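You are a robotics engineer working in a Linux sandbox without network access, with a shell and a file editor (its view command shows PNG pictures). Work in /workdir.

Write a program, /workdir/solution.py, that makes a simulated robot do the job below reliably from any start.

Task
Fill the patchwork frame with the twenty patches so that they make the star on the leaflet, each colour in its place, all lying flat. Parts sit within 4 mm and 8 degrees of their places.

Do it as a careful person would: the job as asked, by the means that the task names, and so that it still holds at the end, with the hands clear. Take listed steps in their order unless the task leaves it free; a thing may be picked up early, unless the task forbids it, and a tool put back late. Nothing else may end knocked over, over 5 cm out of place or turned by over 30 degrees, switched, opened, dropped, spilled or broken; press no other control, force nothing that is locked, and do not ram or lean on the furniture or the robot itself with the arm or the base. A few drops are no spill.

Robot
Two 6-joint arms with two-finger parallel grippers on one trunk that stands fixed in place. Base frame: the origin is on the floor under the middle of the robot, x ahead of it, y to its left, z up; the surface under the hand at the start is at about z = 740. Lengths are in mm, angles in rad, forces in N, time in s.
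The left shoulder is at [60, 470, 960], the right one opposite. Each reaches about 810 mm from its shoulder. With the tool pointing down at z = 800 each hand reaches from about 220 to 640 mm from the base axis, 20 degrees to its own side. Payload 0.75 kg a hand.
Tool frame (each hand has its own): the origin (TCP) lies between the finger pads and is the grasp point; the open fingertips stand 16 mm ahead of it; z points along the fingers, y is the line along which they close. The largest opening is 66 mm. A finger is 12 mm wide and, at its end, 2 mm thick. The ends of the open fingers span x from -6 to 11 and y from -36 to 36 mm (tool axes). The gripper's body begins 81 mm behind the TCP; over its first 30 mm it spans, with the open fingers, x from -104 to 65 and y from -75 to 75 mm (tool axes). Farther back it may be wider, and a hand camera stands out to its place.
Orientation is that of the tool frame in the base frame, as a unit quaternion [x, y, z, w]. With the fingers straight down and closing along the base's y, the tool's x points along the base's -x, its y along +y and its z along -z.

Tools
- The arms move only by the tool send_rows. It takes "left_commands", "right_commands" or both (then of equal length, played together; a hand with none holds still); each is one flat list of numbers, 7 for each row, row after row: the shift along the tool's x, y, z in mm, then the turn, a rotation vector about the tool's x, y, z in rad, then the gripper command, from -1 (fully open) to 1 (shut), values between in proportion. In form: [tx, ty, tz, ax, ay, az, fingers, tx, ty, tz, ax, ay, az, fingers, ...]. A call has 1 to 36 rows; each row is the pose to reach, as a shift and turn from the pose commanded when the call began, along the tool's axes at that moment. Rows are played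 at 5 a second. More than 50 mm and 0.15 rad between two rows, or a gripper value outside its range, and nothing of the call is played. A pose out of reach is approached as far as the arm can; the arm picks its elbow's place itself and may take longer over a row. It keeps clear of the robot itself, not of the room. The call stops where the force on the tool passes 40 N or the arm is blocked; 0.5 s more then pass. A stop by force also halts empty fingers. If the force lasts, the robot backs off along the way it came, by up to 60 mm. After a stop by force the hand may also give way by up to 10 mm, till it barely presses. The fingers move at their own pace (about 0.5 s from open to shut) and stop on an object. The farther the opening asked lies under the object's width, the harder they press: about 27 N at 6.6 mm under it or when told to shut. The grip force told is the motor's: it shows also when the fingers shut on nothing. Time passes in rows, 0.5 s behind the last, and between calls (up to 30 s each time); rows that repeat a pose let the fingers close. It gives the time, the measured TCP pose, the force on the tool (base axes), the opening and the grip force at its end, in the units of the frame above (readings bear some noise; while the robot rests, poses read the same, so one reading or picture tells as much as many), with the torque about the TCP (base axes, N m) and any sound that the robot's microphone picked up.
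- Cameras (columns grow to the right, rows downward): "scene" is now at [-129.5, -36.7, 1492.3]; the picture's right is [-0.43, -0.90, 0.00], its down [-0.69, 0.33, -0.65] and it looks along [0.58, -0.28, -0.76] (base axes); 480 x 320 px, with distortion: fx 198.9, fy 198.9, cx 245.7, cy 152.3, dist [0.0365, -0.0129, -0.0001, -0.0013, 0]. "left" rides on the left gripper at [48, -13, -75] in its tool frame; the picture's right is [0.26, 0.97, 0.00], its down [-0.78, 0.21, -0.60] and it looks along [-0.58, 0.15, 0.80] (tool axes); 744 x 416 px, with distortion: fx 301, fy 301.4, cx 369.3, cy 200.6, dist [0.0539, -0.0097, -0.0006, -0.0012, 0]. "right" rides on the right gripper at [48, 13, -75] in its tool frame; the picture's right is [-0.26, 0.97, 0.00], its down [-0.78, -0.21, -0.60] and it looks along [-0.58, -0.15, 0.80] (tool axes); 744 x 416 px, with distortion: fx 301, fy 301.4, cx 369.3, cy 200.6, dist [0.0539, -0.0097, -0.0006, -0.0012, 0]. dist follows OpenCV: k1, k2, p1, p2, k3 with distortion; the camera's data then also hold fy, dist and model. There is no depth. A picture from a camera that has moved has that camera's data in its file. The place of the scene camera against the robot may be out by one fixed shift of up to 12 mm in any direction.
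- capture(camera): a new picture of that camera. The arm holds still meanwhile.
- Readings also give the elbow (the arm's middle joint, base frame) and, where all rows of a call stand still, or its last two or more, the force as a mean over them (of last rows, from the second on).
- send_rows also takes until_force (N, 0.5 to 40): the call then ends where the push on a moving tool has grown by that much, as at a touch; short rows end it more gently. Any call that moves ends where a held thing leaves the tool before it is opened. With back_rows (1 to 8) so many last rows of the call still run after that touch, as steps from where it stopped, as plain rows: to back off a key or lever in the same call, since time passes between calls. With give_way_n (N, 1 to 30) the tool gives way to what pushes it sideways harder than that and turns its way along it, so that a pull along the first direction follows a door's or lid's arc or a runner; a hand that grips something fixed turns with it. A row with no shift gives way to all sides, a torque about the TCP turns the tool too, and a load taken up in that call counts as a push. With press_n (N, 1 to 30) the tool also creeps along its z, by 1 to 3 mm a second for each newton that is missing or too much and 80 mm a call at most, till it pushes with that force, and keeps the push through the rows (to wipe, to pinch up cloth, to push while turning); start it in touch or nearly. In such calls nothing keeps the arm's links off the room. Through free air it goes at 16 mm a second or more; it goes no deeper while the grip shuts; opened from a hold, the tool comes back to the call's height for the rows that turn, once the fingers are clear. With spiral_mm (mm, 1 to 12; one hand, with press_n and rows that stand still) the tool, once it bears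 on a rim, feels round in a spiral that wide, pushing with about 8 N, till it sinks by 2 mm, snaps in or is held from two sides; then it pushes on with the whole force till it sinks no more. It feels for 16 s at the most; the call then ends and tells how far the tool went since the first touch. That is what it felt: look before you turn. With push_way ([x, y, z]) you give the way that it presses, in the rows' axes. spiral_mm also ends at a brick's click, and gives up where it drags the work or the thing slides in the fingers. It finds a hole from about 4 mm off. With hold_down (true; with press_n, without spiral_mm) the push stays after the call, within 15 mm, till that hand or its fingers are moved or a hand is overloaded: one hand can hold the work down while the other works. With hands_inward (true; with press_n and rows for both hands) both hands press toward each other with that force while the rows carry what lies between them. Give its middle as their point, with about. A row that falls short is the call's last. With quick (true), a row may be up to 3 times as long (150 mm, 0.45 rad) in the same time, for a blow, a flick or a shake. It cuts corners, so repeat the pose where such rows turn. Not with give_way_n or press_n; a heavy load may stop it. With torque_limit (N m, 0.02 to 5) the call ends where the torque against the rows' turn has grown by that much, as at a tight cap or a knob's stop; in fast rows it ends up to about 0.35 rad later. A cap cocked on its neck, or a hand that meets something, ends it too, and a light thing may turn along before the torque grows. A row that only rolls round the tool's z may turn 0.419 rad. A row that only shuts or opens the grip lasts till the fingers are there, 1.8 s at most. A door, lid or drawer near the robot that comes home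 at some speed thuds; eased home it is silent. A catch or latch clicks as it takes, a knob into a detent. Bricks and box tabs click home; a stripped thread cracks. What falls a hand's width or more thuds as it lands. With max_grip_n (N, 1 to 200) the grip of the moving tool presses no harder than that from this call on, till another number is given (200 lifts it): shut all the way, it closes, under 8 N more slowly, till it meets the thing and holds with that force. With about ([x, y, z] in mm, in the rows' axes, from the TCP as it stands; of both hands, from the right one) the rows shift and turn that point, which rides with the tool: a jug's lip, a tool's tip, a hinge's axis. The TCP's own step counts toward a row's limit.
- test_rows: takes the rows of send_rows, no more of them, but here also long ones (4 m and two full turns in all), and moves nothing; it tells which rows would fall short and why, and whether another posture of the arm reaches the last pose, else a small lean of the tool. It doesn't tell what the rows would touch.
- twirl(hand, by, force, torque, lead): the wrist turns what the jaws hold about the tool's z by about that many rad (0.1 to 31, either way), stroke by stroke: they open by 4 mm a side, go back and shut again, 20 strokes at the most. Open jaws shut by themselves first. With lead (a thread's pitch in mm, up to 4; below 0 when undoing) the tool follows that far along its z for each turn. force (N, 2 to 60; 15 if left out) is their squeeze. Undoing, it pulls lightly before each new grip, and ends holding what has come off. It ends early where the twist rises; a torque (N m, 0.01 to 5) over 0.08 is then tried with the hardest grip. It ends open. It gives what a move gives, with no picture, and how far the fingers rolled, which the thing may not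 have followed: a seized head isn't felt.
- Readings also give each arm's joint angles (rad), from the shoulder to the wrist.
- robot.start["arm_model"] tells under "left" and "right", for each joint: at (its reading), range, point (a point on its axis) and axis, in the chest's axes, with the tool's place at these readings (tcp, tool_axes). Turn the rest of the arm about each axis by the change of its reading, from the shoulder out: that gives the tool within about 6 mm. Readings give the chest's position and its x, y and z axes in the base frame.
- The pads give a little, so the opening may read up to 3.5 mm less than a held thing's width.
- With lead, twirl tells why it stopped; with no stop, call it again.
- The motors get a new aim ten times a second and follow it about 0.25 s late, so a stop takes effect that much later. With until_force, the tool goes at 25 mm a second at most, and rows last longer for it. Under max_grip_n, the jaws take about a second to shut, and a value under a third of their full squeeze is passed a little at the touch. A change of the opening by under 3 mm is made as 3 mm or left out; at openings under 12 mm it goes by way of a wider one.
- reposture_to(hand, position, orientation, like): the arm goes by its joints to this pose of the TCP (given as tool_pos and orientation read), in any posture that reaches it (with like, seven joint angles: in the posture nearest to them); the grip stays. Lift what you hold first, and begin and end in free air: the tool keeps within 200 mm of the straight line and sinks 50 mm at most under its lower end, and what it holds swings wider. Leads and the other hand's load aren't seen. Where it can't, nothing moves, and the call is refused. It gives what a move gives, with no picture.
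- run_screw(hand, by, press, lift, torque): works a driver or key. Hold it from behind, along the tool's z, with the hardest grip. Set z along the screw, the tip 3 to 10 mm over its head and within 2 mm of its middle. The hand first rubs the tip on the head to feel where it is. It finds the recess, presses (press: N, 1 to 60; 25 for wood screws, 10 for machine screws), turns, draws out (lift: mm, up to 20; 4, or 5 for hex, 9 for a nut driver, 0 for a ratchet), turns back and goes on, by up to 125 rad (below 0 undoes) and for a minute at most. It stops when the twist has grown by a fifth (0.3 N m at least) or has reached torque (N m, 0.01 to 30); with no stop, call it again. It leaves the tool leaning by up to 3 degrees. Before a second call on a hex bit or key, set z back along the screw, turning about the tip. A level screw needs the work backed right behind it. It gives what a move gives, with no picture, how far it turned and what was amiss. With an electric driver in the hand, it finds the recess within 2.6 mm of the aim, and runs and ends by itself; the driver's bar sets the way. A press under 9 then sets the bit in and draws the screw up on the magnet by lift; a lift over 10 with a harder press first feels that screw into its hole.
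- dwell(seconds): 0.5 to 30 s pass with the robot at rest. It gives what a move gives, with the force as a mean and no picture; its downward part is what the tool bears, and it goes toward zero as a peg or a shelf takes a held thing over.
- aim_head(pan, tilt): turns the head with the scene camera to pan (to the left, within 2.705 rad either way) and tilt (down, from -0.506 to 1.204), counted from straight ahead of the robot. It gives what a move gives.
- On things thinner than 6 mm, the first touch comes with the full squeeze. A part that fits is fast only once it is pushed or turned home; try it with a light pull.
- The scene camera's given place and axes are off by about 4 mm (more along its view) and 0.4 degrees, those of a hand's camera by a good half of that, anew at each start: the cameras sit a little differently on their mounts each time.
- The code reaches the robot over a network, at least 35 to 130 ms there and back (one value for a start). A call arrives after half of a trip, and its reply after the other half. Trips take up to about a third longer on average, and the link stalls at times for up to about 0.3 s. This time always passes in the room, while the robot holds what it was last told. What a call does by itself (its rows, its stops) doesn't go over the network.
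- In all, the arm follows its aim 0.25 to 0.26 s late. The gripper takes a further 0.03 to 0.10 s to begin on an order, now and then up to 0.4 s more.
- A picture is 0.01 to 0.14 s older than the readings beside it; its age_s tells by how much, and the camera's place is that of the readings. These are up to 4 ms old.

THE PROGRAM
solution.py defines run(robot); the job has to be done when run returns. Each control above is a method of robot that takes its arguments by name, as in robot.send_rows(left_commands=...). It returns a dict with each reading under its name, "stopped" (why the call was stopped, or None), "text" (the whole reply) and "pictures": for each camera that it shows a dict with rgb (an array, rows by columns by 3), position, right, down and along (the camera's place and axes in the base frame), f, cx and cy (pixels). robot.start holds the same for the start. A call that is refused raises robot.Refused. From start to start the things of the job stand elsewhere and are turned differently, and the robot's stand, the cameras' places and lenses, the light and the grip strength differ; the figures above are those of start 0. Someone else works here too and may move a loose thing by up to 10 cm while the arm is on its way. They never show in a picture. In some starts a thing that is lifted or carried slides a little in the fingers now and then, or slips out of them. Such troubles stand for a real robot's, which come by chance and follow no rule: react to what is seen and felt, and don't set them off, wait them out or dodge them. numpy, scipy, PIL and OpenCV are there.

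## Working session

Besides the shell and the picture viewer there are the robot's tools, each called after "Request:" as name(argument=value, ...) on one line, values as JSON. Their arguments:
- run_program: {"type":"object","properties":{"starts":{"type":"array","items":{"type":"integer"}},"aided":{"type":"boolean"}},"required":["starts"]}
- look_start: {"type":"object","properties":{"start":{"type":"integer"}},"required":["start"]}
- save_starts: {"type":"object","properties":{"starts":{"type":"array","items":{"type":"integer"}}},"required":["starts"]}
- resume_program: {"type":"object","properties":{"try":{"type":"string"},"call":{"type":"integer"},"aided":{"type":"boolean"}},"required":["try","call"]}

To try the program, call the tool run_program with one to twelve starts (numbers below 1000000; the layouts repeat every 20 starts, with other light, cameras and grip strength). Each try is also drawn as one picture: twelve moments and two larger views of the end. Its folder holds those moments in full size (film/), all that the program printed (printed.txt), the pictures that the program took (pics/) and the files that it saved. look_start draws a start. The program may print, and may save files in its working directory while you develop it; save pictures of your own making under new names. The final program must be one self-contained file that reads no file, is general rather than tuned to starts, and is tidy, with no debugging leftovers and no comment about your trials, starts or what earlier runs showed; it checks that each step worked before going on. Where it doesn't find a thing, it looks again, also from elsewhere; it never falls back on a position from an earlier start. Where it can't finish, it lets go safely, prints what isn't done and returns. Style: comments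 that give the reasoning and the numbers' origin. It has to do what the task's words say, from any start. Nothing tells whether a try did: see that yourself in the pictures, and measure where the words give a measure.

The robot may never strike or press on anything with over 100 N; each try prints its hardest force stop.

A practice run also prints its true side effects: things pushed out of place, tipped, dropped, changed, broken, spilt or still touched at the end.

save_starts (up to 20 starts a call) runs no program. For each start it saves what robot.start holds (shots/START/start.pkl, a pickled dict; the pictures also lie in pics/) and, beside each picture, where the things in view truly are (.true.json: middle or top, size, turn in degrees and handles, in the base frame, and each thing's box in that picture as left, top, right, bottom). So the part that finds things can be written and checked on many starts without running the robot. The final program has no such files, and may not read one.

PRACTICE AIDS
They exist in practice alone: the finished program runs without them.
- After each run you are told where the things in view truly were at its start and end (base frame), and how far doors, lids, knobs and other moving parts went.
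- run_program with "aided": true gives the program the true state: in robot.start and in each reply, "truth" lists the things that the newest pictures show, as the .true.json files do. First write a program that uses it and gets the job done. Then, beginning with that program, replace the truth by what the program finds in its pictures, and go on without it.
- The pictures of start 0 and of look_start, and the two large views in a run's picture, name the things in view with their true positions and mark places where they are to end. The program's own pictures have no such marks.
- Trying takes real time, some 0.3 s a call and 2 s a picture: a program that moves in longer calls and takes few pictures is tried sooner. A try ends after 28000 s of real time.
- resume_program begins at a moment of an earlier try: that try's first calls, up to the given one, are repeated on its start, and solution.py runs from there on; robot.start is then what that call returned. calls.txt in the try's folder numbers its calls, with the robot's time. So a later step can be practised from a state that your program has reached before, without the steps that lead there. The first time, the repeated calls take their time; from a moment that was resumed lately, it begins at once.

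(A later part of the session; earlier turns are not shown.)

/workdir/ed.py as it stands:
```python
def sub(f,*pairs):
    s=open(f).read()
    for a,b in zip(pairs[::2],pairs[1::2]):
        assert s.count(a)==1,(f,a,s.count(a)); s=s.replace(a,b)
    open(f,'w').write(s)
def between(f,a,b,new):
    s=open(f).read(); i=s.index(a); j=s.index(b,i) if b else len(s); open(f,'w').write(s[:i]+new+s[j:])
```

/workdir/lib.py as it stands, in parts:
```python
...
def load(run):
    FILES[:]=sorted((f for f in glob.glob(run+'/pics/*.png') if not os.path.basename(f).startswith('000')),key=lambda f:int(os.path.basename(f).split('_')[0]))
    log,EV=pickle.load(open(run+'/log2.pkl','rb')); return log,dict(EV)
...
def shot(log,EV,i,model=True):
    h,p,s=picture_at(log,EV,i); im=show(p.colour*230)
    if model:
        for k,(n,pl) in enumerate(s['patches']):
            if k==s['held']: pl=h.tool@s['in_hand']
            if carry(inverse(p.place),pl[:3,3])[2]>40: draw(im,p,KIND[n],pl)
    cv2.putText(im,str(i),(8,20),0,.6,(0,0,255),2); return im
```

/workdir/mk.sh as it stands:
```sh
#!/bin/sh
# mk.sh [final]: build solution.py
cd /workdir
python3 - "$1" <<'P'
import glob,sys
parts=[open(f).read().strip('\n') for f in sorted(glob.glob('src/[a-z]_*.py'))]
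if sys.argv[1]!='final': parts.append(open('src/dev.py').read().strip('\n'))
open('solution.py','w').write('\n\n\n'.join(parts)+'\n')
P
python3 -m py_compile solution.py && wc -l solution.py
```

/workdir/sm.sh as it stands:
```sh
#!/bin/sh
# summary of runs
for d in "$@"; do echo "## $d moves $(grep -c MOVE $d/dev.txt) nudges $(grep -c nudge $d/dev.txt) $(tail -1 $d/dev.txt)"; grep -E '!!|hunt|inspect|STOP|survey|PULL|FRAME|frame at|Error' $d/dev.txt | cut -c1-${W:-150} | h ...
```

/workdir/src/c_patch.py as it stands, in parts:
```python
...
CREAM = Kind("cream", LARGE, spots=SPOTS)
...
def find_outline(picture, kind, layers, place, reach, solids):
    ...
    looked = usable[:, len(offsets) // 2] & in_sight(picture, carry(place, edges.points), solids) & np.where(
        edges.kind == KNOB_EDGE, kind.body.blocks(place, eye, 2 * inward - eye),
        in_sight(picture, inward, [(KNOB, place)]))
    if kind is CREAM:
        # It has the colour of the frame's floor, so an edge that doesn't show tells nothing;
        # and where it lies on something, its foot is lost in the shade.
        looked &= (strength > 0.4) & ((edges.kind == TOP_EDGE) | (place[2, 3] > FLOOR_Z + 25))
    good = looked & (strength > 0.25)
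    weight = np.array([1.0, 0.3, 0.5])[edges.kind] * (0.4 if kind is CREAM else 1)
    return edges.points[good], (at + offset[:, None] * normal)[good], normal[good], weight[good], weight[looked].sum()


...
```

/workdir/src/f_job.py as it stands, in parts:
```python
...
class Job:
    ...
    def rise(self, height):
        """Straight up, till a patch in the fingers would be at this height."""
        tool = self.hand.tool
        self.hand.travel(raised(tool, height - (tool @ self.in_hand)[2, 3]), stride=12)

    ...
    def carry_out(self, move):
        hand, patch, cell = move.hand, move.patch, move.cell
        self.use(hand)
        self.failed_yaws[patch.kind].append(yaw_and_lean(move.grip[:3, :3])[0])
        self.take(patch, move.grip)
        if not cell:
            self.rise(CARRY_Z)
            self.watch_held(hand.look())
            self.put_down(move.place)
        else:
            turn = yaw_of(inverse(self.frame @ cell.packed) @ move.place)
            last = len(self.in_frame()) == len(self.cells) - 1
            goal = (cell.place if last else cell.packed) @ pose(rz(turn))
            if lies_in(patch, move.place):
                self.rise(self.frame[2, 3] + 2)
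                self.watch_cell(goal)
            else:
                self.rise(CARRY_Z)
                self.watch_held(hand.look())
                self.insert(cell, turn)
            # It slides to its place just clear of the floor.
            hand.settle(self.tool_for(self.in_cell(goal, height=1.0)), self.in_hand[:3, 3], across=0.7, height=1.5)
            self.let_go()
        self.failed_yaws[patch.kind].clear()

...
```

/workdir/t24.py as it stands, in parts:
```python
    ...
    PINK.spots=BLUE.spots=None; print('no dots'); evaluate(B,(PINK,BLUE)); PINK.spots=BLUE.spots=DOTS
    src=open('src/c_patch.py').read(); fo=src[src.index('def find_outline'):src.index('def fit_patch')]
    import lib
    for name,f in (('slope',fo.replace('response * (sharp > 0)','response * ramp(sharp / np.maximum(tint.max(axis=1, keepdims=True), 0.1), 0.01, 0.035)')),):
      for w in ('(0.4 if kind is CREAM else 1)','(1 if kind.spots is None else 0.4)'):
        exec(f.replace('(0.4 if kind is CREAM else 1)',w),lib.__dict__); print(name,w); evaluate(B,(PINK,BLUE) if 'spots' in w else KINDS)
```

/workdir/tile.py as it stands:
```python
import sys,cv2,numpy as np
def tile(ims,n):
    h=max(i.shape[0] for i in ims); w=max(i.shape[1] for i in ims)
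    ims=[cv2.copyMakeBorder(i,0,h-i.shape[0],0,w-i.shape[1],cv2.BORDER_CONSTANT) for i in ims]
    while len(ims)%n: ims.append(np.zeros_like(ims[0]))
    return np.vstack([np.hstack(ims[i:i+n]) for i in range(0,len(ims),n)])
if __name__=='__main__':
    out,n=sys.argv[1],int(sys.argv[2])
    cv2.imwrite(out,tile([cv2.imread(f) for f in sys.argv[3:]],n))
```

```bash
cd /workdir && python3 - <<'E'
from ed import *
sub('src/c_patch.py','(0.4 if kind is CREAM else 1)','(1 if kind.spots is None else 0.4)')
sub('src/f_job.py','''                self.rise(self.frame[2, 3] + 2)
''','')
E
grep -B4 -A7 '!!' runs/014_start[346]/dev.txt -h | cut -c1-150 | grep -v nudge; export OMP_NUM_THREADS=1 OPENBLAS_NUM_THREADS=1; python3 - <<'E'
from lib import *
ims=[]
for r,i in (('3',207),('3',414),('4',103),('6',256)):
    log,EV=load('runs/014_start'+r); ims.append(shot(log,EV,i))
cv2.imwrite('v/a.png',tile(ims,2))
E
```

```text
 203   444 == MOVE right cream [ 566.2 -230.1  744.    -5.5] -> cell 16 [519.7 -91.1 747.5 -75.7] grip -83 lean 8 cost 0.4
 205   448    refit cream  False 0.00/0 d[0. 0. 0. 0. 0. 0.]
 205   448 HUNT cream [ 566.2 -230.1] (50, 140)
 207   452 hunt True
 207   452 !! confirm Setback('a cream patch is not where it was')
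 207   452 RECOVER width 65.7
 210   456 == MOVE right cream [ 528.1 -230.1  744.     8.8] -> cell 16 [519.7 -91.1 747.5 -75.7] grip -38 lean 8 cost 0.6
 212   458    refit cream  True 1.00/65 d[-0.3 -0.4  1.  -0.1 -0.1 -0.4]
 215   464    picked width 11.1 [-0.6  0.  29.3]
 217   466    refit cream held True 1.00/50 d[ 0.1  0.6  0.2 -0.2 -0.1 -0.1]
 220   472    frame 0.95/148 d[-0.1 -0.2 -0.5 -0.  -0.1 -0. ]
--
 409   854    picked width 11.1 [-3.5  0.  29.6]
 411   857    refit pink held True 0.93/22 d[-0.1  0.4  0.2 -0.   0.  -1.5]
 414   863    frame 0.90/194 d[ 0.1  0.1  0.   0.1  0.  -0.1]
 414   863    refit pink held False 0.55/17 d[ 2.2 -1.8  0.1 -0.  -0.  -0.3]
 414   863 !! watch_held Setback('the patch has slipped in the fingers')
 414   863 RECOVER width 11.1
 422   876    refit pink  True 0.84/39 d[0.9 0.2 0.2 0.  0.  0.9]
 422   876 == MOVE left pink [510.3 161.3 744.2 106. ] -> cell 8 [518.2  30.1 748.1 104.2] grip 7 lean 20 cost 2.0
 425   888    refit pink  True 0.80/39 d[-0.2  0.3  0.1  0.   0.   0.3]
--
  98   228 == MOVE left green [403.8 182.1 744.    1.4] -> spot [310.  -60.  740.   67.5] grip 23 lean 8 cost 3.5
 101   238    refit green  False 0.12/8 d[ 1.4  2.9  0.1 -0.   0.  -0.8]
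 101   238 HUNT green [403.8 182.1] (50, 140)
 103   240 hunt True
 103   240 !! confirm Setback('a green patch is not where it was')
 103   240 RECOVER width 66.0
 106   244 == MOVE left green [381.9 202.6 744.   -0.5] -> spot [310.  -60.  740.  157.5] grip -67 lean 8 cost 3.5
 108   249    refit green  True 0.97/73 d[-1.7 -2.6 -0.2  0.   0.1 -0.1]
 111   255    picked width 10.9 [ 0.7  0.  30.6]
 113   257    refit green held True 0.96/45 d[ 0.9 -0.5  0.4  0.2  0.1  0.8]
--
 250   551 == MOVE right cream [ 310.5  -40.3  740.4 -124.8] -> cell 6 [487.  -74.8 747.7  89.2] grip -67 lean -8 cost 0.2
 254   564    refit cream  False 0.00/0 d[0. 0. 0. 0. 0. 0.]
 254   564 HUNT cream [310.5 -40.3] (50, 140)
 256   567 hunt True
 256   567 !! confirm Setback('a cream patch is not where it was')
 256   567 RECOVER width 66.0
 259   571 == MOVE right cream [ 340.5  -93.1  740.  -127.9] -> cell 6 [487.  -74.8 747.7  89.2] grip 98 lean 8 cost 0.2
 262   579    refit cream  True 0.98/49 d[-0.3 -0.3  0.3  0.  -0.1  2.4]
 265   585    picked width 11.1 [-0.6  0.  30.6]
 267   587    refit cream held True 1.00/35 d[-0.2 -0.   0.2 -0.2  0.1 -0. ]
 271   598    frame 0.96/96 d[ 0.1  0.3 -0.1  0.1 -0.  -0.1]
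```

View /workdir/v/a.png

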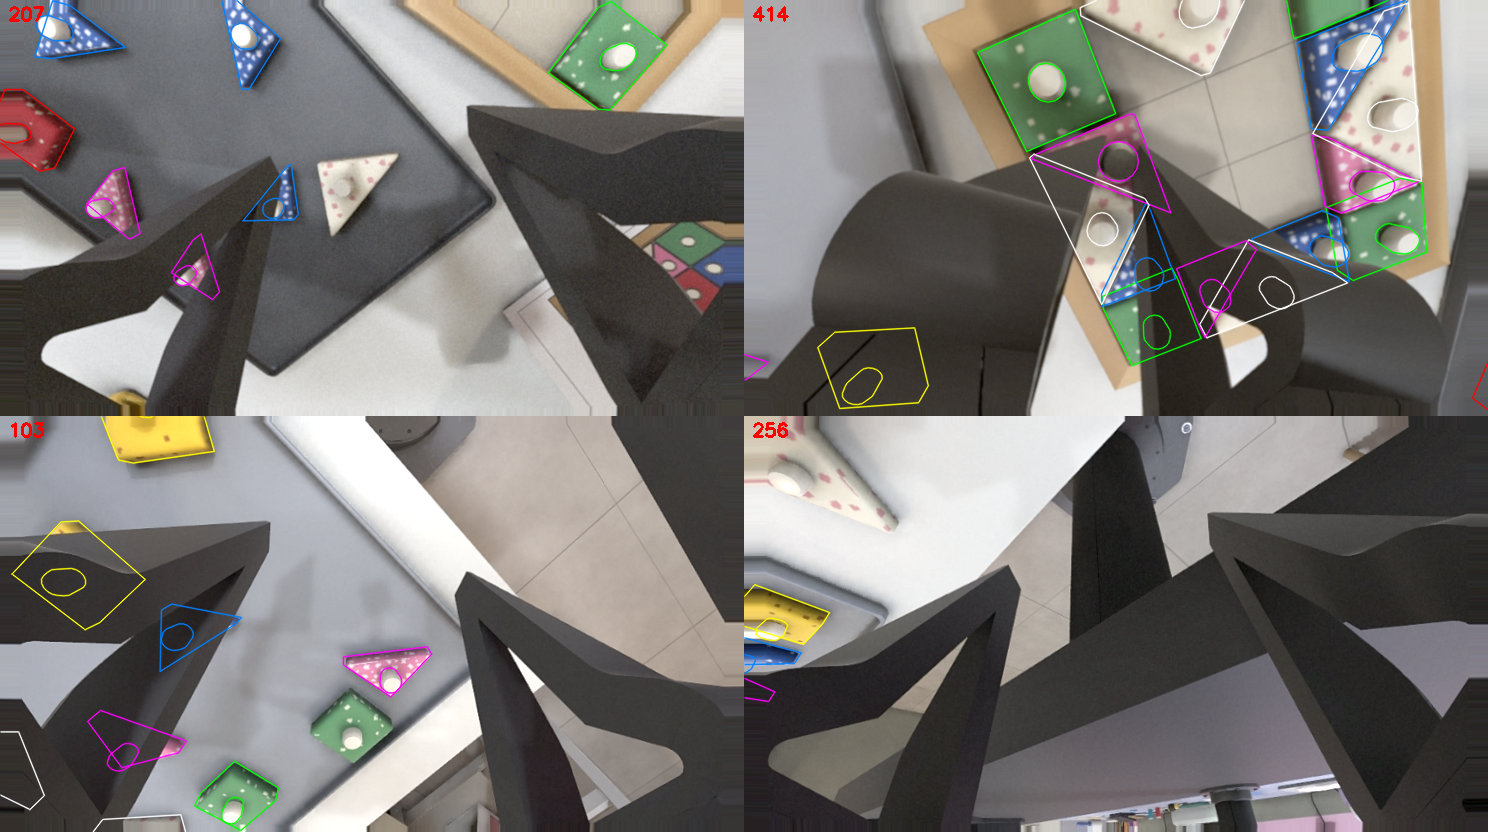

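```bash
cd /workdir && ./mk.sh && python3 -c "import ast;ast.parse(open('solution.py').read())"
```

```text
1934 solution.py
```

Request:
run_program(starts=[1,5,7,8,9,10,11,12,13,14,15,16], aided=true)

```text
start 1: the program ran to its end; ended at 1005 s after 515 calls; force stops 0; side effects: none; picture: runs/015_start1/film.png
truly, at the start (base frame, mm): patchwork frame middle [337.0, -74.0, 748.0], turned 92.0 degrees; square patch middle [442.0, -269.0, 755.0], turned -178.0 degrees; large triangle patch middle [508.0, -403.0, 755.0], turned -91.0 degrees; small triangle patch middle [296.0, -347.0, 755.0], turned -83.0 degrees; small triangle patch middle [292.0, 239.0, 755.0], turned -174.0 degrees; square patch middle [294.0, -269.0, 755.0], turned 178.0 degrees; square patch middle [442.0, 241.0, 755.0], turned 90.0 degrees; large triangle patch middle [508.0, -287.0, 755.0], turned -96.0 degrees; small triangle patch middle [292.0, 167.0, 755.0], turned 91.0 degrees; small triangle patch middle [370.0, -419.0, 755.0], turned -3.0 degrees; square patch middle [373.0, 118.0, 755.0], turned 10.0 degrees; square patch middle [368.0, 241.0, 755.0], turned -87.0 degrees; large triangle patch middle [508.0, 107.0, 755.0], turned -94.0 degrees; small triangle patch middle [366.0, -271.0, 755.0], turned -174.0 degrees; small triangle patch middle [438.0, -379.0, 755.0], turned 139.0 degrees; square patch middle [294.0, -421.0, 755.0], turned -87.0 degrees
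truly, at the end (base frame, mm): patchwork frame middle [338.0, -72.0, 748.0], turned 92.0 degrees; square patch middle [401.0, -129.0, 759.0], turned 92.0 degrees; large triangle patch middle [336.0, -11.0, 759.0], turned 1.0 degrees; small triangle patch middle [362.0, -130.0, 759.0], turned -178.0 degrees; small triangle patch middle [358.0, -12.0, 759.0], turned 94.0 degrees; square patch middle [317.0, -51.0, 759.0], turned -88.0 degrees; square patch middle [397.0, -9.0, 759.0], turned -178.0 degrees; large triangle patch middle [399.0, -68.0, 759.0], turned -88.0 degrees; small triangle patch middle [313.0, -13.0, 759.0], turned 2.0 degrees; small triangle patch middle [319.0, -132.0, 759.0], turned -88.0 degrees; square patch middle [318.0, -92.0, 759.0], turned -178.0 degrees; square patch middle [280.0, -134.0, 759.0], turned 92.0 degrees; large triangle patch middle [341.0, -132.0, 759.0], turned -178.0 degrees; small triangle patch middle [398.0, -47.0, 759.0], turned -88.0 degrees; small triangle patch middle [400.0, -91.0, 759.0], turned 2.0 degrees; square patch middle [360.0, -91.0, 759.0], turned -88.0 degrees
The star is complete.

start 5: the program ran to its end; ended at 1214 s after 618 calls; force stops 0; side effects: none; picture: runs/015_start5/film.png
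truly, at the start (base frame, mm): patchwork frame middle [419.0, -53.0, 748.0], turned -89.0 degrees; square patch middle [492.0, -219.0, 755.0], turned -178.0 degrees; large triangle patch middle [558.0, -353.0, 755.0], turned -91.0 degrees; small triangle patch middle [394.0, -289.0, 755.0], turned 175.0 degrees; small triangle patch middle [319.0, 298.0, 755.0], turned -177.0 degrees; square patch middle [344.0, -219.0, 755.0], turned 178.0 degrees; square patch middle [469.0, 294.0, 755.0], turned 87.0 degrees; large triangle patch middle [577.0, -248.0, 755.0], turned 132.0 degrees; small triangle patch middle [457.0, 223.0, 755.0], turned 53.0 degrees; small triangle patch middle [420.0, -369.0, 755.0], turned -3.0 degrees; square patch middle [324.0, 207.0, 755.0], turned 22.0 degrees; square patch middle [395.0, 297.0, 755.0], turned -90.0 degrees; large triangle patch middle [529.0, 157.0, 755.0], turned -96.0 degrees; small triangle patch middle [416.0, -221.0, 755.0], turned -174.0 degrees; small triangle patch middle [494.0, -369.0, 755.0], turned 5.0 degrees; square patch middle [344.0, -371.0, 755.0], turned -87.0 degrees
truly, at the end (base frame, mm): patchwork frame middle [418.0, -52.0, 748.0], turned -89.0 degrees; square patch middle [359.0, -113.0, 759.0], turned 1.0 degrees; large triangle patch middle [357.0, -52.0, 759.0], turned 91.0 degrees; small triangle patch middle [395.0, 10.0, 759.0], turned 0.0 degrees; small triangle patch middle [479.0, -73.0, 759.0], turned 1.0 degrees; square patch middle [397.0, -28.0, 759.0], turned -90.0 degrees; square patch middle [478.0, 10.0, 759.0], turned -179.0 degrees; large triangle patch middle [419.0, -113.0, 759.0], turned -179.0 degrees; small triangle patch middle [477.0, -28.0, 759.0], turned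 -89.0 degrees; small triangle patch middle [390.0, -226.0, 755.0], turned -90.0 degrees; square patch middle [398.0, -69.0, 759.0], turned -90.0 degrees; square patch middle [480.0, -112.0, 759.0], turned 1.0 degrees; large triangle patch middle [479.0, -51.0, 759.0], turned -89.0 degrees; small triangle patch middle [358.0, -74.0, 759.0], turned 91.0 degrees; small triangle patch middle [358.0, -30.0, 759.0], turned -179.0 degrees; square patch middle [439.0, -71.0, 759.0], turned -180.0 degrees
Not done: the frame is not in sight. Patches not in place: 1 pink, 1 yellow.

start 7: the program ran to its end; ended at 1003 s after 533 calls; force stops 0; side effects: none; picture: runs/015_start7/film.png
truly, at the start (base frame, mm): patchwork frame middle [516.0, -242.0, 748.0], turned 96.0 degrees; square patch middle [498.0, -434.0, 755.0], turned -94.0 degrees; large triangle patch middle [558.0, -553.0, 755.0], turned -91.0 degrees; small triangle patch middle [347.0, -497.0, 755.0], turned -83.0 degrees; small triangle patch middle [318.0, 87.0, 755.0], turned -175.0 degrees; square patch middle [325.0, -399.0, 755.0], turned -18.0 degrees; square patch middle [468.0, 86.0, 755.0], turned 89.0 degrees; large triangle patch middle [568.0, -450.0, 755.0], turned 102.0 degrees; small triangle patch middle [467.0, 3.0, 755.0], turned -148.0 degrees; small triangle patch middle [420.0, -569.0, 755.0], turned -3.0 degrees; square patch middle [383.0, -59.0, 755.0], turned -77.0 degrees; square patch middle [394.0, 88.0, 755.0], turned -88.0 degrees; large triangle patch middle [532.0, -48.0, 755.0], turned -95.0 degrees; small triangle patch middle [438.0, -402.0, 755.0], turned 24.0 degrees; small triangle patch middle [479.0, -554.0, 755.0], turned 156.0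 degrees; square patch middle [344.0, -571.0, 755.0], turned -87.0 degrees
truly, at the end (base frame, mm): patchwork frame middle [518.0, -242.0, 748.0], turned 96.0 degrees; square patch middle [452.0, -188.0, 759.0], turned -84.0 degrees; large triangle patch middle [457.0, -248.0, 759.0], turned 96.0 degrees; small triangle patch middle [546.0, -299.0, 759.0], turned -174.0 degrees; small triangle patch middle [504.0, -304.0, 759.0], turned -84.0 degrees; square patch middle [541.0, -260.0, 759.0], turned -84.0 degrees; square patch middle [584.0, -296.0, 759.0], turned 6.0 degrees; large triangle patch middle [513.0, -181.0, 759.0], turned 6.0 degrees; small triangle patch middle [460.0, -269.0, 759.0], turned 96.0 degrees; small triangle patch middle [456.0, -227.0, 759.0], turned -173.0 degrees; square patch middle [501.0, -265.0, 759.0], turned 96.0 degrees; square patch middle [463.0, -308.0, 759.0], turned 96.0 degrees; large triangle patch middle [526.0, -302.0, 759.0], turned -174.0 degrees; small triangle patch middle [575.0, -215.0, 759.0], turned -86.0 degrees; small triangle patch middle [534.0, -179.0, 759.0], turned 96.0 degrees; square patch middle [495.0, -224.0, 759.0], turned 7.0 degrees
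The star is complete.

start 8: the program ran to its end; ended at 1100 s after 572 calls; force stops 0; side effects: none; picture: runs/015_start8/film.png
truly, at the start (base frame, mm): patchwork frame middle [352.0, -90.0, 748.0], turned 88.0 degrees; square patch middle [456.0, -268.0, 755.0], turned -177.0 degrees; large triangle patch middle [470.0, -414.0, 755.0], turned 65.0 degrees; small triangle patch middle [312.0, -349.0, 755.0], turned -82.0 degrees; small triangle patch middle [307.0, 239.0, 755.0], turned -177.0 degrees; square patch middle [308.0, -271.0, 755.0], turned 180.0 degrees; square patch middle [457.0, 236.0, 755.0], turned 88.0 degrees; large triangle patch middle [522.0, -285.0, 755.0], turned -95.0 degrees; small triangle patch middle [304.0, 168.0, 755.0], turned 89.0 degrees; small triangle patch middle [387.0, -420.0, 755.0], turned -2.0 degrees; square patch middle [377.0, 87.0, 755.0], turned 172.0 degrees; square patch middle [383.0, 239.0, 755.0], turned -90.0 degrees; large triangle patch middle [518.0, 100.0, 755.0], turned -96.0 degrees; small triangle patch middle [380.0, -272.0, 755.0], turned -173.0 degrees; small triangle patch middle [456.0, -328.0, 755.0], turned 113.0 degrees; square patch middle [540.0, -374.0, 755.0], turned 61.0 degrees
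truly, at the end (base frame, mm): patchwork frame middle [353.0, -89.0, 748.0], turned 89.0 degrees; square patch middle [412.0, -151.0, 759.0], turned 88.0 degrees; large triangle patch middle [354.0, -27.0, 759.0], turned -1.0 degrees; small triangle patch middle [374.0, -148.0, 759.0], turned 178.0 degrees; small triangle patch middle [330.0, -147.0, 759.0], turned -91.0 degrees; square patch middle [373.0, -110.0, 759.0], turned 89.0 degrees; square patch middle [294.0, -27.0, 759.0], turned 179.0 degrees; large triangle patch middle [414.0, -88.0, 759.0], turned -91.0 degrees; small triangle patch middle [332.0, -27.0, 759.0], turned -1.0 degrees; small triangle patch middle [375.0, -30.0, 759.0], turned 89.0 degrees; square patch middle [332.0, -108.0, 759.0], turned -91.0 degrees; square patch middle [291.0, -147.0, 759.0], turned 89.0 degrees; large triangle patch middle [352.0, -149.0, 759.0], turned 179.0 degrees; small triangle patch middle [413.0, -67.0, 759.0], turned -91.0 degrees; small triangle patch middle [413.0, -111.0, 759.0], turned -1.0 degrees; square patch middle [332.0, -66.0, 759.0], turned 89.0 degrees
The star is complete.

start 9: the program ran to its end; ended at 1071 s after 555 calls; force stops 0; side effects: none; picture: runs/015_start9/film.png
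truly, at the start (base frame, mm): patchwork frame middle [421.0, -37.0, 748.0], turned -86.0 degrees; square patch middle [444.0, -221.0, 755.0], turned 179.0 degrees; large triangle patch middle [454.0, -301.0, 755.0], turned 22.0 degrees; small triangle patch middle [295.0, -291.0, 755.0], turned -86.0 degrees; small triangle patch middle [292.0, 289.0, 755.0], turned -174.0 degrees; square patch middle [286.0, -218.0, 755.0], turned 23.0 degrees; square patch middle [442.0, 291.0, 755.0], turned 90.0 degrees; large triangle patch middle [517.0, -219.0, 755.0], turned 178.0 degrees; small triangle patch middle [292.0, 217.0, 755.0], turned 91.0 degrees; small triangle patch middle [365.0, -367.0, 755.0], turned -6.0 degrees; square patch middle [381.0, 117.0, 755.0], turned -171.0 degrees; square patch middle [368.0, 291.0, 755.0], turned -87.0 degrees; large triangle patch middle [508.0, 157.0, 755.0], turned -94.0 degrees; small triangle patch middle [369.0, -219.0, 755.0], turned -177.0 degrees; small triangle patch middle [438.0, -370.0, 755.0], turned 2.0 degrees; square patch middle [289.0, -365.0, 755.0], turned -90.0 degrees
truly, at the end (base frame, mm): patchwork frame middle [422.0, -37.0, 748.0], turned -85.0 degrees; square patch middle [367.0, -102.0, 759.0], turned 4.0 degrees; large triangle patch middle [427.0, -98.0, 759.0], turned -175.0 degrees; small triangle patch middle [481.0, -10.0, 759.0], turned -86.0 degrees; small triangle patch middle [483.0, -54.0, 759.0], turned 5.0 degrees; square patch middle [401.0, -17.0, 759.0], turned -175.0 degrees; square patch middle [478.0, 28.0, 759.0], turned -175.0 degrees; large triangle patch middle [361.0, -42.0, 759.0], turned 95.0 degrees; small triangle patch middle [395.0, 22.0, 759.0], turned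 5.0 degrees; small triangle patch middle [406.0, -99.0, 759.0], turned -87.0 degrees; square patch middle [441.0, -14.0, 759.0], turned -85.0 degrees; square patch middle [487.0, -92.0, 759.0], turned 95.0 degrees; large triangle patch middle [417.0, 24.0, 759.0], turned 5.0 degrees; small triangle patch middle [365.0, -64.0, 759.0], turned 94.0 degrees; small triangle patch middle [361.0, -19.0, 759.0], turned -175.0 degrees; square patch middle [445.0, -55.0, 759.0], turned -175.0 degrees
The star is complete.

start 10: the program ran to its end; ended at 1033 s after 549 calls; force stops 0; side effects: none; picture: runs/015_start10/film.png
truly, at the start (base frame, mm): patchwork frame middle [363.0, -206.0, 748.0], turned -90.0 degrees; square patch middle [442.0, -369.0, 755.0], turned -178.0 degrees; large triangle patch middle [508.0, -503.0, 755.0], turned -91.0 degrees; small triangle patch middle [350.0, -460.0, 755.0], turned -56.0 degrees; small triangle patch middle [292.0, 139.0, 755.0], turned -174.0 degrees; square patch middle [294.0, -369.0, 755.0], turned 178.0 degrees; square patch middle [442.0, 141.0, 755.0], turned 90.0 degrees; large triangle patch middle [506.0, -401.0, 755.0], turned 91.0 degrees; small triangle patch middle [298.0, 50.0, 755.0], turned -9.0 degrees; small triangle patch middle [370.0, -519.0, 755.0], turned -3.0 degrees; square patch middle [317.0, -30.0, 755.0], turned 148.0 degrees; square patch middle [368.0, 141.0, 755.0], turned -87.0 degrees; large triangle patch middle [508.0, 7.0, 755.0], turned -94.0 degrees; small triangle patch middle [366.0, -371.0, 755.0], turned -174.0 degrees; small triangle patch middle [444.0, -519.0, 755.0], turned 5.0 degrees; square patch middle [277.0, -466.0, 755.0], turned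 -58.0 degrees
truly, at the end (base frame, mm): patchwork frame middle [362.0, -207.0, 748.0], turned -90.0 degrees; square patch middle [423.0, -146.0, 759.0], turned -180.0 degrees; large triangle patch middle [424.0, -207.0, 759.0], turned -90.0 degrees; small triangle patch middle [302.0, -229.0, 759.0], turned 90.0 degrees; small triangle patch middle [340.0, -268.0, 759.0], turned -89.0 degrees; square patch middle [341.0, -187.0, 759.0], turned -180.0 degrees; square patch middle [423.0, -267.0, 759.0], turned 0.0 degrees; large triangle patch middle [362.0, -146.0, 759.0], turned 1.0 degrees; small triangle patch middle [422.0, -185.0, 759.0], turned -90.0 degrees; small triangle patch middle [385.0, -146.0, 759.0], turned 90.0 degrees; square patch middle [382.0, -186.0, 759.0], turned 91.0 degrees; square patch middle [302.0, -268.0, 759.0], turned 91.0 degrees; large triangle patch middle [301.0, -208.0, 759.0], turned 90.0 degrees; small triangle patch middle [384.0, -267.0, 759.0], turned 179.0 degrees; small triangle patch middle [422.0, -228.0, 759.0], turned 1.0 degrees; square patch middle [383.0, -228.0, 759.0], turned 0.0 degrees
The star is complete.

start 11: the program ran to its end; ended at 1256 s after 610 calls; force stops 0; side effects: none; picture: runs/015_start11/film.png
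truly, at the start (base frame, mm): patchwork frame middle [521.0, -140.0, 748.0], turned 76.0 degrees; square patch middle [548.0, -339.0, 755.0], turned -179.0 degrees; large triangle patch middle [607.0, -502.0, 755.0], turned 171.0 degrees; small triangle patch middle [402.0, -415.0, 755.0], turned -84.0 degrees; small triangle patch middle [387.0, 191.0, 755.0], turned -175.0 degrees; square patch middle [414.0, -345.0, 755.0], turned -171.0 degrees; square patch middle [537.0, 193.0, 755.0], turned 90.0 degrees; large triangle patch middle [639.0, -358.0, 755.0], turned 118.0 degrees; small triangle patch middle [386.0, 120.0, 755.0], turned 91.0 degrees; small triangle patch middle [475.0, -488.0, 755.0], turned -4.0 degrees; square patch middle [523.0, 117.0, 755.0], turned 84.0 degrees; square patch middle [463.0, 193.0, 755.0], turned -88.0 degrees; large triangle patch middle [602.0, 59.0, 755.0], turned -94.0 degrees; small triangle patch middle [473.0, -340.0, 755.0], turned -175.0 degrees; small triangle patch middle [533.0, -434.0, 755.0], turned 165.0 degrees; square patch middle [380.0, -500.0, 755.0], turned 139.0 degrees
truly, at the end (base frame, mm): patchwork frame middle [521.0, -140.0, 748.0], turned 76.0 degrees; square patch middle [447.0, -184.0, 759.0], turned -14.0 degrees; large triangle patch middle [505.0, -199.0, 759.0], turned 167.0 degrees; small triangle patch middle [514.0, -75.0, 759.0], turned -14.0 degrees; small triangle patch middle [556.0, -86.0, 759.0], turned 76.0 degrees; square patch middle [506.0, -114.0, 759.0], turned -14.0 degrees; square patch middle [565.0, -213.0, 759.0], turned 166.0 degrees; large triangle patch middle [462.0, -124.0, 759.0], turned 76.0 degrees; small triangle patch middle [584.0, -132.0, 759.0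], turned -104.0 degrees; small triangle patch middle [484.0, -193.0, 759.0], turned -104.0 degrees; square patch middle [497.0, -153.0, 759.0], turned -104.0 degrees; square patch middle [476.0, -66.0, 759.0], turned 166.0 degrees; large triangle patch middle [535.0, -80.0, 759.0], turned -14.0 degrees; small triangle patch middle [457.0, -146.0, 759.0], turned 78.0 degrees; small triangle patch middle [467.0, -104.0, 759.0], turned 166.0 degrees; square patch middle [536.0, -164.0, 759.0], turned -14.0 degrees
The star is complete.

start 12: the program ran to its end; ended at 1387 s after 692 calls; force stops 0; side effects: none; picture: runs/015_start12/film.png
truly, at the start (base frame, mm): patchwork frame middle [460.0, -90.0, 748.0], turned -90.0 degrees; square patch middle [483.0, -291.0, 755.0], turned 102.0 degrees; large triangle patch middle [566.0, -392.0, 755.0], turned -83.0 degrees; small triangle patch middle [366.0, -350.0, 755.0], turned -107.0 degrees; small triangle patch middle [334.0, 238.0, 755.0], turned -178.0 degrees; square patch middle [336.0, -288.0, 755.0], turned -174.0 degrees; square patch middle [484.0, 231.0, 755.0], turned 86.0 degrees; large triangle patch middle [555.0, -250.0, 755.0], turned -176.0 degrees; small triangle patch middle [329.0, 167.0, 755.0], turned 87.0 degrees; small triangle patch middle [432.0, -426.0, 755.0], turned 5.0 degrees; square patch middle [400.0, 84.0, 755.0], turned 170.0 degrees; square patch middle [410.0, 235.0, 755.0], turned -91.0 degrees; large triangle patch middle [541.0, 93.0, 755.0], turned -98.0 degrees; small triangle patch middle [408.0, -280.0, 755.0], turned -167.0 degrees; small triangle patch middle [505.0, -416.0, 755.0], turned 13.0 degrees; square patch middle [357.0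, -438.0, 755.0], turned -79.0 degrees
truly, at the end (base frame, mm): patchwork frame middle [458.0, -92.0, 748.0], turned -90.0 degrees; square patch middle [398.0, -31.0, 759.0], turned -180.0 degrees; large triangle patch middle [456.0, -153.0, 759.0], turned 180.0 degrees; small triangle patch middle [436.0, -33.0, 759.0], turned 1.0 degrees; small triangle patch middle [518.0, -114.0, 759.0], turned 0.0 degrees; square patch middle [437.0, -72.0, 759.0], turned -90.0 degrees; square patch middle [519.0, -32.0, 759.0], turned -180.0 degrees; large triangle patch middle [397.0, -93.0, 759.0], turned 90.0 degrees; small triangle patch middle [518.0, -72.0, 759.0], turned -91.0 degrees; small triangle patch middle [435.0, -152.0, 759.0], turned -90.0 degrees; square patch middle [436.0, -112.0, 759.0], turned -90.0 degrees; square patch middle [397.0, -152.0, 759.0], turned 90.0 degrees; large triangle patch middle [520.0, -93.0, 759.0], turned -90.0 degrees; small triangle patch middle [479.0, -153.0, 759.0], turned -180.0 degrees; small triangle patch middle [398.0, -71.0, 759.0], turned 180.0 degrees; square patch middle [477.0, -113.0, 759.0], turned 179.0 degrees
The star is complete.

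start 13: the program ran to its end; ended at 1051 s after 541 calls; force stops 0; side effects: none; picture: runs/015_start13/film.png
truly, at the start (base frame, mm): patchwork frame middle [429.0, -29.0, 748.0], turned -91.0 degrees; square patch middle [492.0, -219.0, 755.0], turned -178.0 degrees; large triangle patch middle [558.0, -353.0, 755.0], turned -91.0 degrees; small triangle patch middle [346.0, -297.0, 755.0], turned -83.0 degrees; small triangle patch middle [326.0, 293.0, 755.0], turned -176.0 degrees; square patch middle [344.0, -219.0, 755.0], turned 179.0 degrees; square patch middle [476.0, 290.0, 755.0], turned 88.0 degrees; large triangle patch middle [558.0, -236.0, 755.0], turned -96.0 degrees; small triangle patch middle [323.0, 222.0, 755.0], turned 89.0 degrees; small triangle patch middle [420.0, -369.0, 755.0], turned -3.0 degrees; square patch middle [453.0, 120.0, 755.0], turned 13.0 degrees; square patch middle [402.0, 293.0, 755.0], turned -89.0 degrees; large triangle patch middle [537.0, 154.0, 755.0], turned -96.0 degrees; small triangle patch middle [416.0, -221.0, 755.0], turned -174.0 degrees; small triangle patch middle [494.0, -369.0, 755.0], turned 5.0 degrees; square patch middle [344.0, -371.0, 755.0], turned -87.0 degrees
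truly, at the end (base frame, mm): patchwork frame middle [429.0, -28.0, 748.0], turned -91.0 degrees; square patch middle [368.0, -87.0, 759.0], turned -1.0 degrees; large triangle patch middle [428.0, -89.0, 759.0], turned 179.0 degrees; small triangle patch middle [490.0, -7.0, 759.0], turned -91.0 degrees; small triangle patch middle [451.0, 32.0, 759.0], turned 89.0 degrees; square patch middle [409.0, -8.0, 759.0], turned -1.0 degrees; square patch middle [370.0, 34.0, 759.0], turned 180.0 degrees; large triangle patch middle [368.0, -27.0, 759.0], turned 89.0 degrees; small triangle patch middle [409.0, 32.0, 759.0], turned -1.0 degrees; small triangle patch middle [489.0, -51.0, 759.0], turned -1.0 degrees; square patch middle [409.0, -47.0, 759.0], turned -91.0 degrees; square patch middle [491.0, 32.0, 759.0], turned 89.0 degrees; large triangle patch middle [490.0, -29.0, 759.0], turned -91.0 degrees; small triangle patch middle [369.0, -48.0, 759.0], turned 89.0 degrees; small triangle patch middle [407.0, -88.0, 759.0], turned -91.0 degrees; square patch middle [450.0, -48.0, 759.0], turned 179.0 degrees
The star is complete.

start 14: the program ran to its end; ended at 933 s after 528 calls; force stops 0; side effects: star goose11 is still touched; picture: runs/015_start14/film.png
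truly, at the start (base frame, mm): patchwork frame middle [446.0, -196.0, 748.0], turned -84.0 degrees; square patch middle [503.0, -369.0, 755.0], turned -177.0 degrees; large triangle patch middle [586.0, -540.0, 755.0], turned 40.0 degrees; small triangle patch middle [359.0, -450.0, 755.0], turned -82.0 degrees; small triangle patch middle [342.0, 139.0, 755.0], turned -174.0 degrees; square patch middle [355.0, -372.0, 755.0], turned 180.0 degrees; square patch middle [492.0, 141.0, 755.0], turned 90.0 degrees; large triangle patch middle [576.0, -409.0, 755.0], turned -121.0 degrees; small triangle patch middle [342.0, 67.0, 755.0], turned 91.0 degrees; small triangle patch middle [434.0, -521.0, 755.0], turned -2.0 degrees; square patch middle [418.0, -11.0, 755.0], turned 174.0 degrees; square patch middle [418.0, 141.0, 755.0], turned -87.0 degrees; large triangle patch middle [630.0, 111.0, 751.0], turned -96.0 degrees; small triangle patch middle [427.0, -373.0, 755.0], turned -173.0 degrees; small triangle patch middle [508.0, -519.0, 755.0], turned 7.0 degrees; square patch middle [339.0, -508.0, 755.0], turned -72.0 degrees
truly, at the end (base frame, mm): patchwork frame middle [448.0, -196.0, 748.0], turned -84.0 degrees; square patch middle [502.0, -131.0, 759.0], turned -174.0 degrees; large triangle patch middle [442.0, -137.0, 759.0], turned 5.0 degrees; small triangle patch middle [359.0, -450.0, 755.0], turned -82.0 degrees; square patch middle [355.0, -372.0, 755.0], turned 180.0 degrees; square patch middle [394.0, -263.0, 759.0], turned -84.0 degrees; large triangle patch middle [508.0, -192.0, 759.0], turned -86.0 degrees; small triangle patch middle [434.0, -521.0, 755.0], turned -2.0 degrees; square patch middle [418.0, -11.0, 755.0], turned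 174.0 degrees; square patch middle [514.0, -250.0, 759.0], turned -174.0 degrees; large triangle patch middle [284.0, -117.0, 783.0], turned -108.0 degrees; small triangle patch middle [427.0, -373.0, 755.0], turned -173.0 degrees; small triangle patch middle [508.0, -519.0, 755.0], turned 7.0 degrees; square patch middle [339.0, -508.0, 755.0], turned -72.0 degrees; square patch middle [381.0, -143.0, 759.0], turned 6.0 degrees; large triangle patch middle [387.0, -203.0, 759.0], turned 96.0 degrees
Not done: too many tries have failed. Patches not in place: 1 cream, 4 pink, 4 blue, 2 yellow, 2 red.

start 15: the program ran to its end; ended at 1043 s after 538 calls; force stops 0; side effects: none; picture: runs/015_start15/film.png
truly, at the start (base frame, mm): patchwork frame middle [404.0, -195.0, 748.0], turned -85.0 degrees; square patch middle [442.0, -369.0, 755.0], turned -178.0 degrees; large triangle patch middle [520.0, -535.0, 755.0], turned 165.0 degrees; small triangle patch middle [438.0, -435.0, 755.0], turned -168.0 degrees; small triangle patch middle [292.0, 139.0, 755.0], turned -174.0 degrees; square patch middle [294.0, -369.0, 755.0], turned 179.0 degrees; square patch middle [442.0, 141.0, 755.0], turned 90.0 degrees; large triangle patch middle [508.0, -386.0, 755.0], turned -96.0 degrees; small triangle patch middle [375.0, -15.0, 755.0], turned -62.0 degrees; small triangle patch middle [370.0, -519.0, 755.0], turned -3.0 degrees; square patch middle [512.0, 123.0, 755.0], turned -145.0 degrees; square patch middle [368.0, 141.0, 755.0], turned -87.0 degrees; large triangle patch middle [508.0, 7.0, 755.0], turned -94.0 degrees; small triangle patch middle [366.0, -371.0, 755.0], turned -174.0 degrees; small triangle patch middle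 [444.0, -519.0, 755.0], turned 5.0 degrees; square patch middle [284.0, -512.0, 755.0], turned 77.0 degrees
truly, at the end (base frame, mm): patchwork frame middle [404.0, -196.0, 748.0], turned -85.0 degrees; square patch middle [460.0, -131.0, 759.0], turned -176.0 degrees; large triangle patch middle [399.0, -135.0, 759.0], turned 5.0 degrees; small triangle patch middle [377.0, -139.0, 759.0], turned 6.0 degrees; small triangle patch middle [388.0, -258.0, 759.0], turned -85.0 degrees; square patch middle [382.0, -178.0, 759.0], turned -85.0 degrees; square patch middle [349.0, -262.0, 759.0], turned -85.0 degrees; large triangle patch middle [465.0, -192.0, 759.0], turned -85.0 degrees; small triangle patch middle [463.0, -170.0, 759.0], turned -85.0 degrees; small triangle patch middle [421.0, -133.0, 759.0], turned 95.0 degrees; square patch middle [386.0, -218.0, 759.0], turned 5.0 degrees; square patch middle [470.0, -252.0, 759.0], turned -176.0 degrees; large triangle patch middle [343.0, -202.0, 759.0], turned 94.0 degrees; small triangle patch middle [346.0, -222.0, 759.0], turned 93.0 degrees; small triangle patch middle [466.0, -214.0, 759.0], turned 4.0 degrees; square patch middle [426.0, -215.0, 759.0], turned 5.0 degrees
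The star is complete.

start 16: the program ran to its end; ended at 1189 s after 623 calls; force stops 0; side effects: none; picture: runs/015_start16/film.png
truly, at the start (base frame, mm): patchwork frame middle [431.0, -124.0, 748.0], turned -89.0 degrees; square patch middle [491.0, -322.0, 755.0], turned -177.0 degrees; large triangle patch middle [563.0, -472.0, 755.0], turned 113.0 degrees; small triangle patch middle [347.0, -403.0, 755.0], turned -82.0 degrees; small triangle patch middle [327.0, 198.0, 755.0], turned -176.0 degrees; square patch middle [343.0, -326.0, 755.0], turned 180.0 degrees; square patch middle [477.0, 197.0, 755.0], turned 89.0 degrees; large triangle patch middle [578.0, -322.0, 755.0], turned 118.0 degrees; small triangle patch middle [325.0, 126.0, 755.0], turned 90.0 degrees; small triangle patch middle [423.0, -474.0, 755.0], turned -2.0 degrees; square patch middle [402.0, 70.0, 755.0], turned 7.0 degrees; square patch middle [403.0, 199.0, 755.0], turned -89.0 degrees; large triangle patch middle [540.0, 62.0, 755.0], turned -95.0 degrees; small triangle patch middle [416.0, -326.0, 755.0], turned -173.0 degrees; small triangle patch middle [497.0, -472.0, 755.0], turned 6.0 degrees; square patch middle [347.0, -477.0, 755.0], turned -86.0 degrees
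truly, at the end (base frame, mm): patchwork frame middle [431.0, -125.0, 748.0], turned -89.0 degrees; square patch middle [369.0, -65.0, 759.0], turned -89.0 degrees; large triangle patch middle [430.0, -187.0, 759.0], turned -179.0 degrees; small triangle patch middle [451.0, -184.0, 759.0], turned -180.0 degrees; small triangle patch middle [409.0, -187.0, 759.0], turned -89.0 degrees; square patch middle [409.0, -105.0, 759.0], turned -89.0 degrees; square patch middle [371.0, -187.0, 759.0], turned -179.0 degrees; large triangle patch middle [370.0, -128.0, 759.0], turned 91.0 degrees; small triangle patch middle [371.0, -148.0, 759.0], turned 91.0 degrees; small triangle patch middle [370.0, -105.0, 759.0], turned -180.0 degrees; square patch middle [411.0, -146.0, 759.0], turned -179.0 degrees; square patch middle [490.0, -65.0, 759.0], turned 1.0 degrees; large triangle patch middle [492.0, -125.0, 759.0], turned -89.0 degrees; small triangle patch middle [490.0, -104.0, 759.0], turned -90.0 degrees; small triangle patch middle [490.0, -146.0, 759.0], turned 0.0 degrees; square patch middle [452.0, -145.0, 759.0], turned -180.0 degrees
The star is complete.
```

```bash
cd /workdir; W=190 N=9 ./sm.sh runs/015_*
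```

```text
## runs/015_start1 moves 21 nudges 161  515  1005 END pics 121 real 712 cpu 66
  80   217 survey [335.7 -76.9 748.    1.6] [4, 4, 4, 4, 2, 2] [  9.6   9.2  -9.4 -56.4  35.5  -0.7] [-11.8   0.4   0.4   2.5 -20.4 -51.3]
 193   420 hunt True
 193   420 !! confirm Setback('a cream patch is not where it was')
 514  1000 inspect True 1.3/0 1.4/0 2.2/0 2.3/1 2.5/0 1.5/0 0.5/0 1.5/1 1.3/2 2.1/0 0.4/0 0.4/0 0.5/0 1.0/0 1.0/0 0.4/1 0.3/0 0.7/1 0.3/0 1.2/0
## runs/015_start10 moves 22 nudges 182  549  1033 END pics 125 real 721 cpu 69
  80   214 survey [ 358.7 -212.7  748.    -1. ] [4, 4, 4, 4, 2, 2] [-18.5   0.8  -0.7  -7.   50.6 -11.9] [-21.    7.5 -13.1   0.4 -21.8   3.4]
 548  1029 inspect True 0.8/0 0.7/1 0.4/0 0.9/1 0.4/1 1.4/0 0.8/1 2.1/1 1.2/1 1.5/0 1.2/1 1.6/0 2.1/0 2.3/1 0.9/0 1.9/0 0.9/0 1.8/2 2.7/1 1.3/1
## runs/015_start11 moves 27 nudges 170  610  1256 END pics 140 real 856 cpu 77
  80   214 survey [ 521.5 -139.8  748.   -14.2] [4, 4, 4, 4, 2, 2] [ 11.3   2.2   3.1 -32.3 -15.1 -39.1] [-26.2   3.2  -3.9  69.4 -15.  100.9]
 153   370 hunt True
 153   370 !! confirm Setback('a green patch is not where it was')
 609  1251 inspect True 1.4/1 1.3/1 1.6/0 1.1/0 0.7/0 0.3/1 0.4/1 1.7/1 1.0/0 1.9/0 1.9/0 0.4/1 0.8/2 0.8/0 1.4/0 1.1/0 0.6/0 1.7/1 1.6/0 1.2/0
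## runs/015_start12 moves 29 nudges 206  692  1387 END pics 151 real 930 cpu 74
  77   199 survey [467.1 -93.4 748.   -0.4] [4, 4, 4, 4, 2, 2] [ -9.5  10.2 -15.3   8.1  -7.9 -60.2] [ -1.6   1.1   1.1  -8.  -55.6   0.7]
 404   845 !! watch_held Setback('the patch has slipped in the fingers')
 414   861 hunt True
 414   861 !! confirm Setback('a pink patch is not where it was')
 507  1026 !! watch_held Setback('the patch has slipped in the fingers')
 673  1347 inspect False 0.6/1 1.2/0 1.3/0 0.9/0 1.2/0 0.4/0 0.5/1 1.1/1 1.0/0 1.4/1 1.8/0 1.2/0 2.7/0 1.6/1 0.8/0 0.8/0 1.7/0 2.0/0 2.2/1 3.0/1
 691  1381 inspect True 0.6/1 0.9/0 1.1/0 0.6/0 0.8/0 0.6/0 0.6/1 1.2/1 1.0/0 1.5/1 1.9/0 1.5/1 2.8/0 1.8/1 2.6/0 0.8/0 1.7/1 1.8/1 2.2/1 1.8/0
## runs/015_start13 moves 22 nudges 170  541  1052 END pics 125 real 712 cpu 68
  80   226 survey [425.5 -25.7 748.   -0.9] [4, 4, 4, 4, 2, 2] [-13.6   2.4  -3.8  50.5  18.4 -22.4] [-19.1   6.2  -3.3  64.4  20.4  54.3]
 540  1046 inspect True 1.2/0 1.3/0 2.0/1 1.9/0 1.9/0 0.4/1 0.9/0 0.1/1 1.7/1 0.1/0 0.9/0 0.7/0 0.9/0 1.4/1 0.2/0 1.5/0 1.2/0 1.1/1 1.7/0 1.2/0
## runs/015_start14 moves 11 nudges 60  528   933 END pics 75 real 631 cpu 58
  80   221 survey [ 448.  -197.7  748.     6.1] [4, 4, 4, 4, 2, 2] [-3.1  0.5  0.6  7.4 -9.9  3.7] [ 14.3  -0.6  -3.1 -37.8   4.2  29.2]
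 280   617 !! drive Stopped('out of reach')
 284   622 !! drive Stopped('out of reach')
 288   628 !! drive Stopped('out of reach')
 292   632 !! drive Stopped('out of reach')
 296   638 !! drive Stopped('out of reach')
 300   643 !! drive Stopped('out of reach')
 304   648 !! drive Stopped('out of reach')
 308   653 !! drive Stopped('out of reach')
## runs/015_start15 moves 24 nudges 150  538  1043 END pics 131 real 725 cpu 76
  77   211 survey [ 409.4 -191.2  748.     5.2] [4, 4, 4, 4, 2, 2] [ 10.   -1.4   2.7   5.2 -46.9  38.5] [ 1.2  1.   5.7 29.7 -4.6 13.7]
 537  1039 inspect True 1.1/1 0.8/1 1.5/1 2.1/0 1.5/0 0.6/1 1.4/0 0.9/2 2.1/1 0.2/1 0.3/0 0.7/0 1.1/1 0.8/0 0.9/0 1.1/0 1.3/0 2.4/1 1.6/1 1.1/0
## runs/015_start16 moves 28 nudges 186  623  1189 END pics 145 real 811 cpu 73
  80   209 survey [ 426.8 -126.3  748.     1.2] [4, 4, 4, 4, 2, 2] [ 12.8   2.6   0.9 -36.7  11.1 -15.5] [ 19.7  -5.2   4.3 -53.   24.1 -29.5]
 372   749 hunt True
 372   749 !! confirm Setback('a blue patch is not where it was')
 590  1132 inspect False 0.6/0 0.7/0 1.3/0 1.9/1 0.4/0 1.2/0 1.0/0 1.7/0 0.6/0 1.8/0 1.1/0 1.8/0 1.7/0 1.8/1 0.8/0 1.3/0 1.5/0 3.0/1 2.4/0 1.1/0
 622  1185 inspect True 0.6/0 0.4/0 1.3/0 1.0/0 0.5/0 1.3/0 1.2/0 1.9/0 0.5/0 1.9/0 1.2/0 1.8/0 2.0/0 1.8/1 0.8/1 1.2/0 1.7/0 1.5/1 2.3/1 0.5/0
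## runs/015_start5 moves 26 nudges 197  618  1214 END pics 137 real 824 cpu 68
  81   213 survey [428.  -54.9 748.    0.2] [4, 4, 4, 4, 2, 2] [-32.6  -4.1   0.4  63.  -14.    8. ] [  8.5   1.3  -7.8 -43.4 -52.   -2.7]
 566  1124 hunt True
 566  1124 !! confirm Setback('a yellow patch is not where it was')
 602  1191 !! watch_frame FrameMoved()
 610  1204 FRAME AGAIN 0.30/9 d[ 1.3  1.1 -0.3  0.  -0.   0.1]
 618  1214 !! find_frame_again Impossible('the frame is not in sight')
## runs/015_start7 moves 22 nudges 169  533  1003 END pics 125 real 693 cpu 66
  77   199 survey [ 512.3 -246.9  748.     5. ] [4, 4, 4, 4, 2, 2] [-22.9  -7.2   8.1  28.9  36.9 -47.3] [-6.9 -1.8  1.3  7.2 -2.9 24.2]
 532   998 inspect True 1.6/0 0.7/0 1.0/1 2.4/1 0.8/1 0.6/1 1.5/0 0.7/1 2.0/1 0.5/1 1.0/0 1.1/0 0.9/0 1.2/0 1.1/0 1.6/0 2.2/0 1.4/0 1.4/0 1.3/0
## runs/015_start8 moves 23 nudges 187  572  1100 END pics 134 real 772 cpu 75
  81   210 survey [355.8 -86.7 748.   -0.9] [4, 4, 4, 4, 2, 2] [ 11.6   7.   -8.6  -1.3 -30.3 -26.3] [ 33.7  -6.    6.5 -55.6  24.3 -39.7]
 519  1003 inspect False 1.5/0 2.3/0 1.7/1 1.9/1 2.4/1 0.6/1 0.9/0 1.7/1 3.4/0 1.8/1 0.6/0 0.6/0 1.3/0 1.2/0 0.7/0 0.8/1 0.9/1 1.6/1 0.5/1 0.5/0
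 549  1052 inspect False 1.1/0 2.7/1 1.7/1 2.2/1 1.5/0 0.6/0 1.1/0 1.9/1 1.1/1 3.0/1 0.3/0 1.4/0 2.1/1 1.5/0 0.7/0 0.7/1 0.9/1 1.4/0 0.5/1 0.4/0
 570  1091 inspect True 1.1/0 2.6/1 1.7/1 2.2/1 0.8/0 0.6/0 1.3/0 1.6/1 0.7/1 2.9/0 0.3/0 1.5/0 2.1/0 1.6/0 0.6/0 0.7/0 0.8/1 1.5/0 0.5/1 0.5/0
## runs/015_start9 moves 22 nudges 182  555  1071 END pics 124 real 737 cpu 67
  77   195 survey [416.9 -36.5 748.    4.6] [4, 4, 4, 4, 2, 2] [-21.4   1.4  -3.4  58.7  32.9 -38.7] [ 19.1  -6.7   6.8 -45.3  28.9  14.7]
 125   296 hunt True
 125   296 !! confirm Setback('a green patch is not where it was')
 554  1066 inspect True 0.8/0 0.2/1 2.1/0 1.2/1 2.0/1 0.8/1 1.0/1 1.8/1 1.5/0 1.8/1 0.9/1 1.5/0 1.7/1 0.8/1 1.3/1 1.3/0 1.3/0 1.3/0 1.4/1 1.0/1
```

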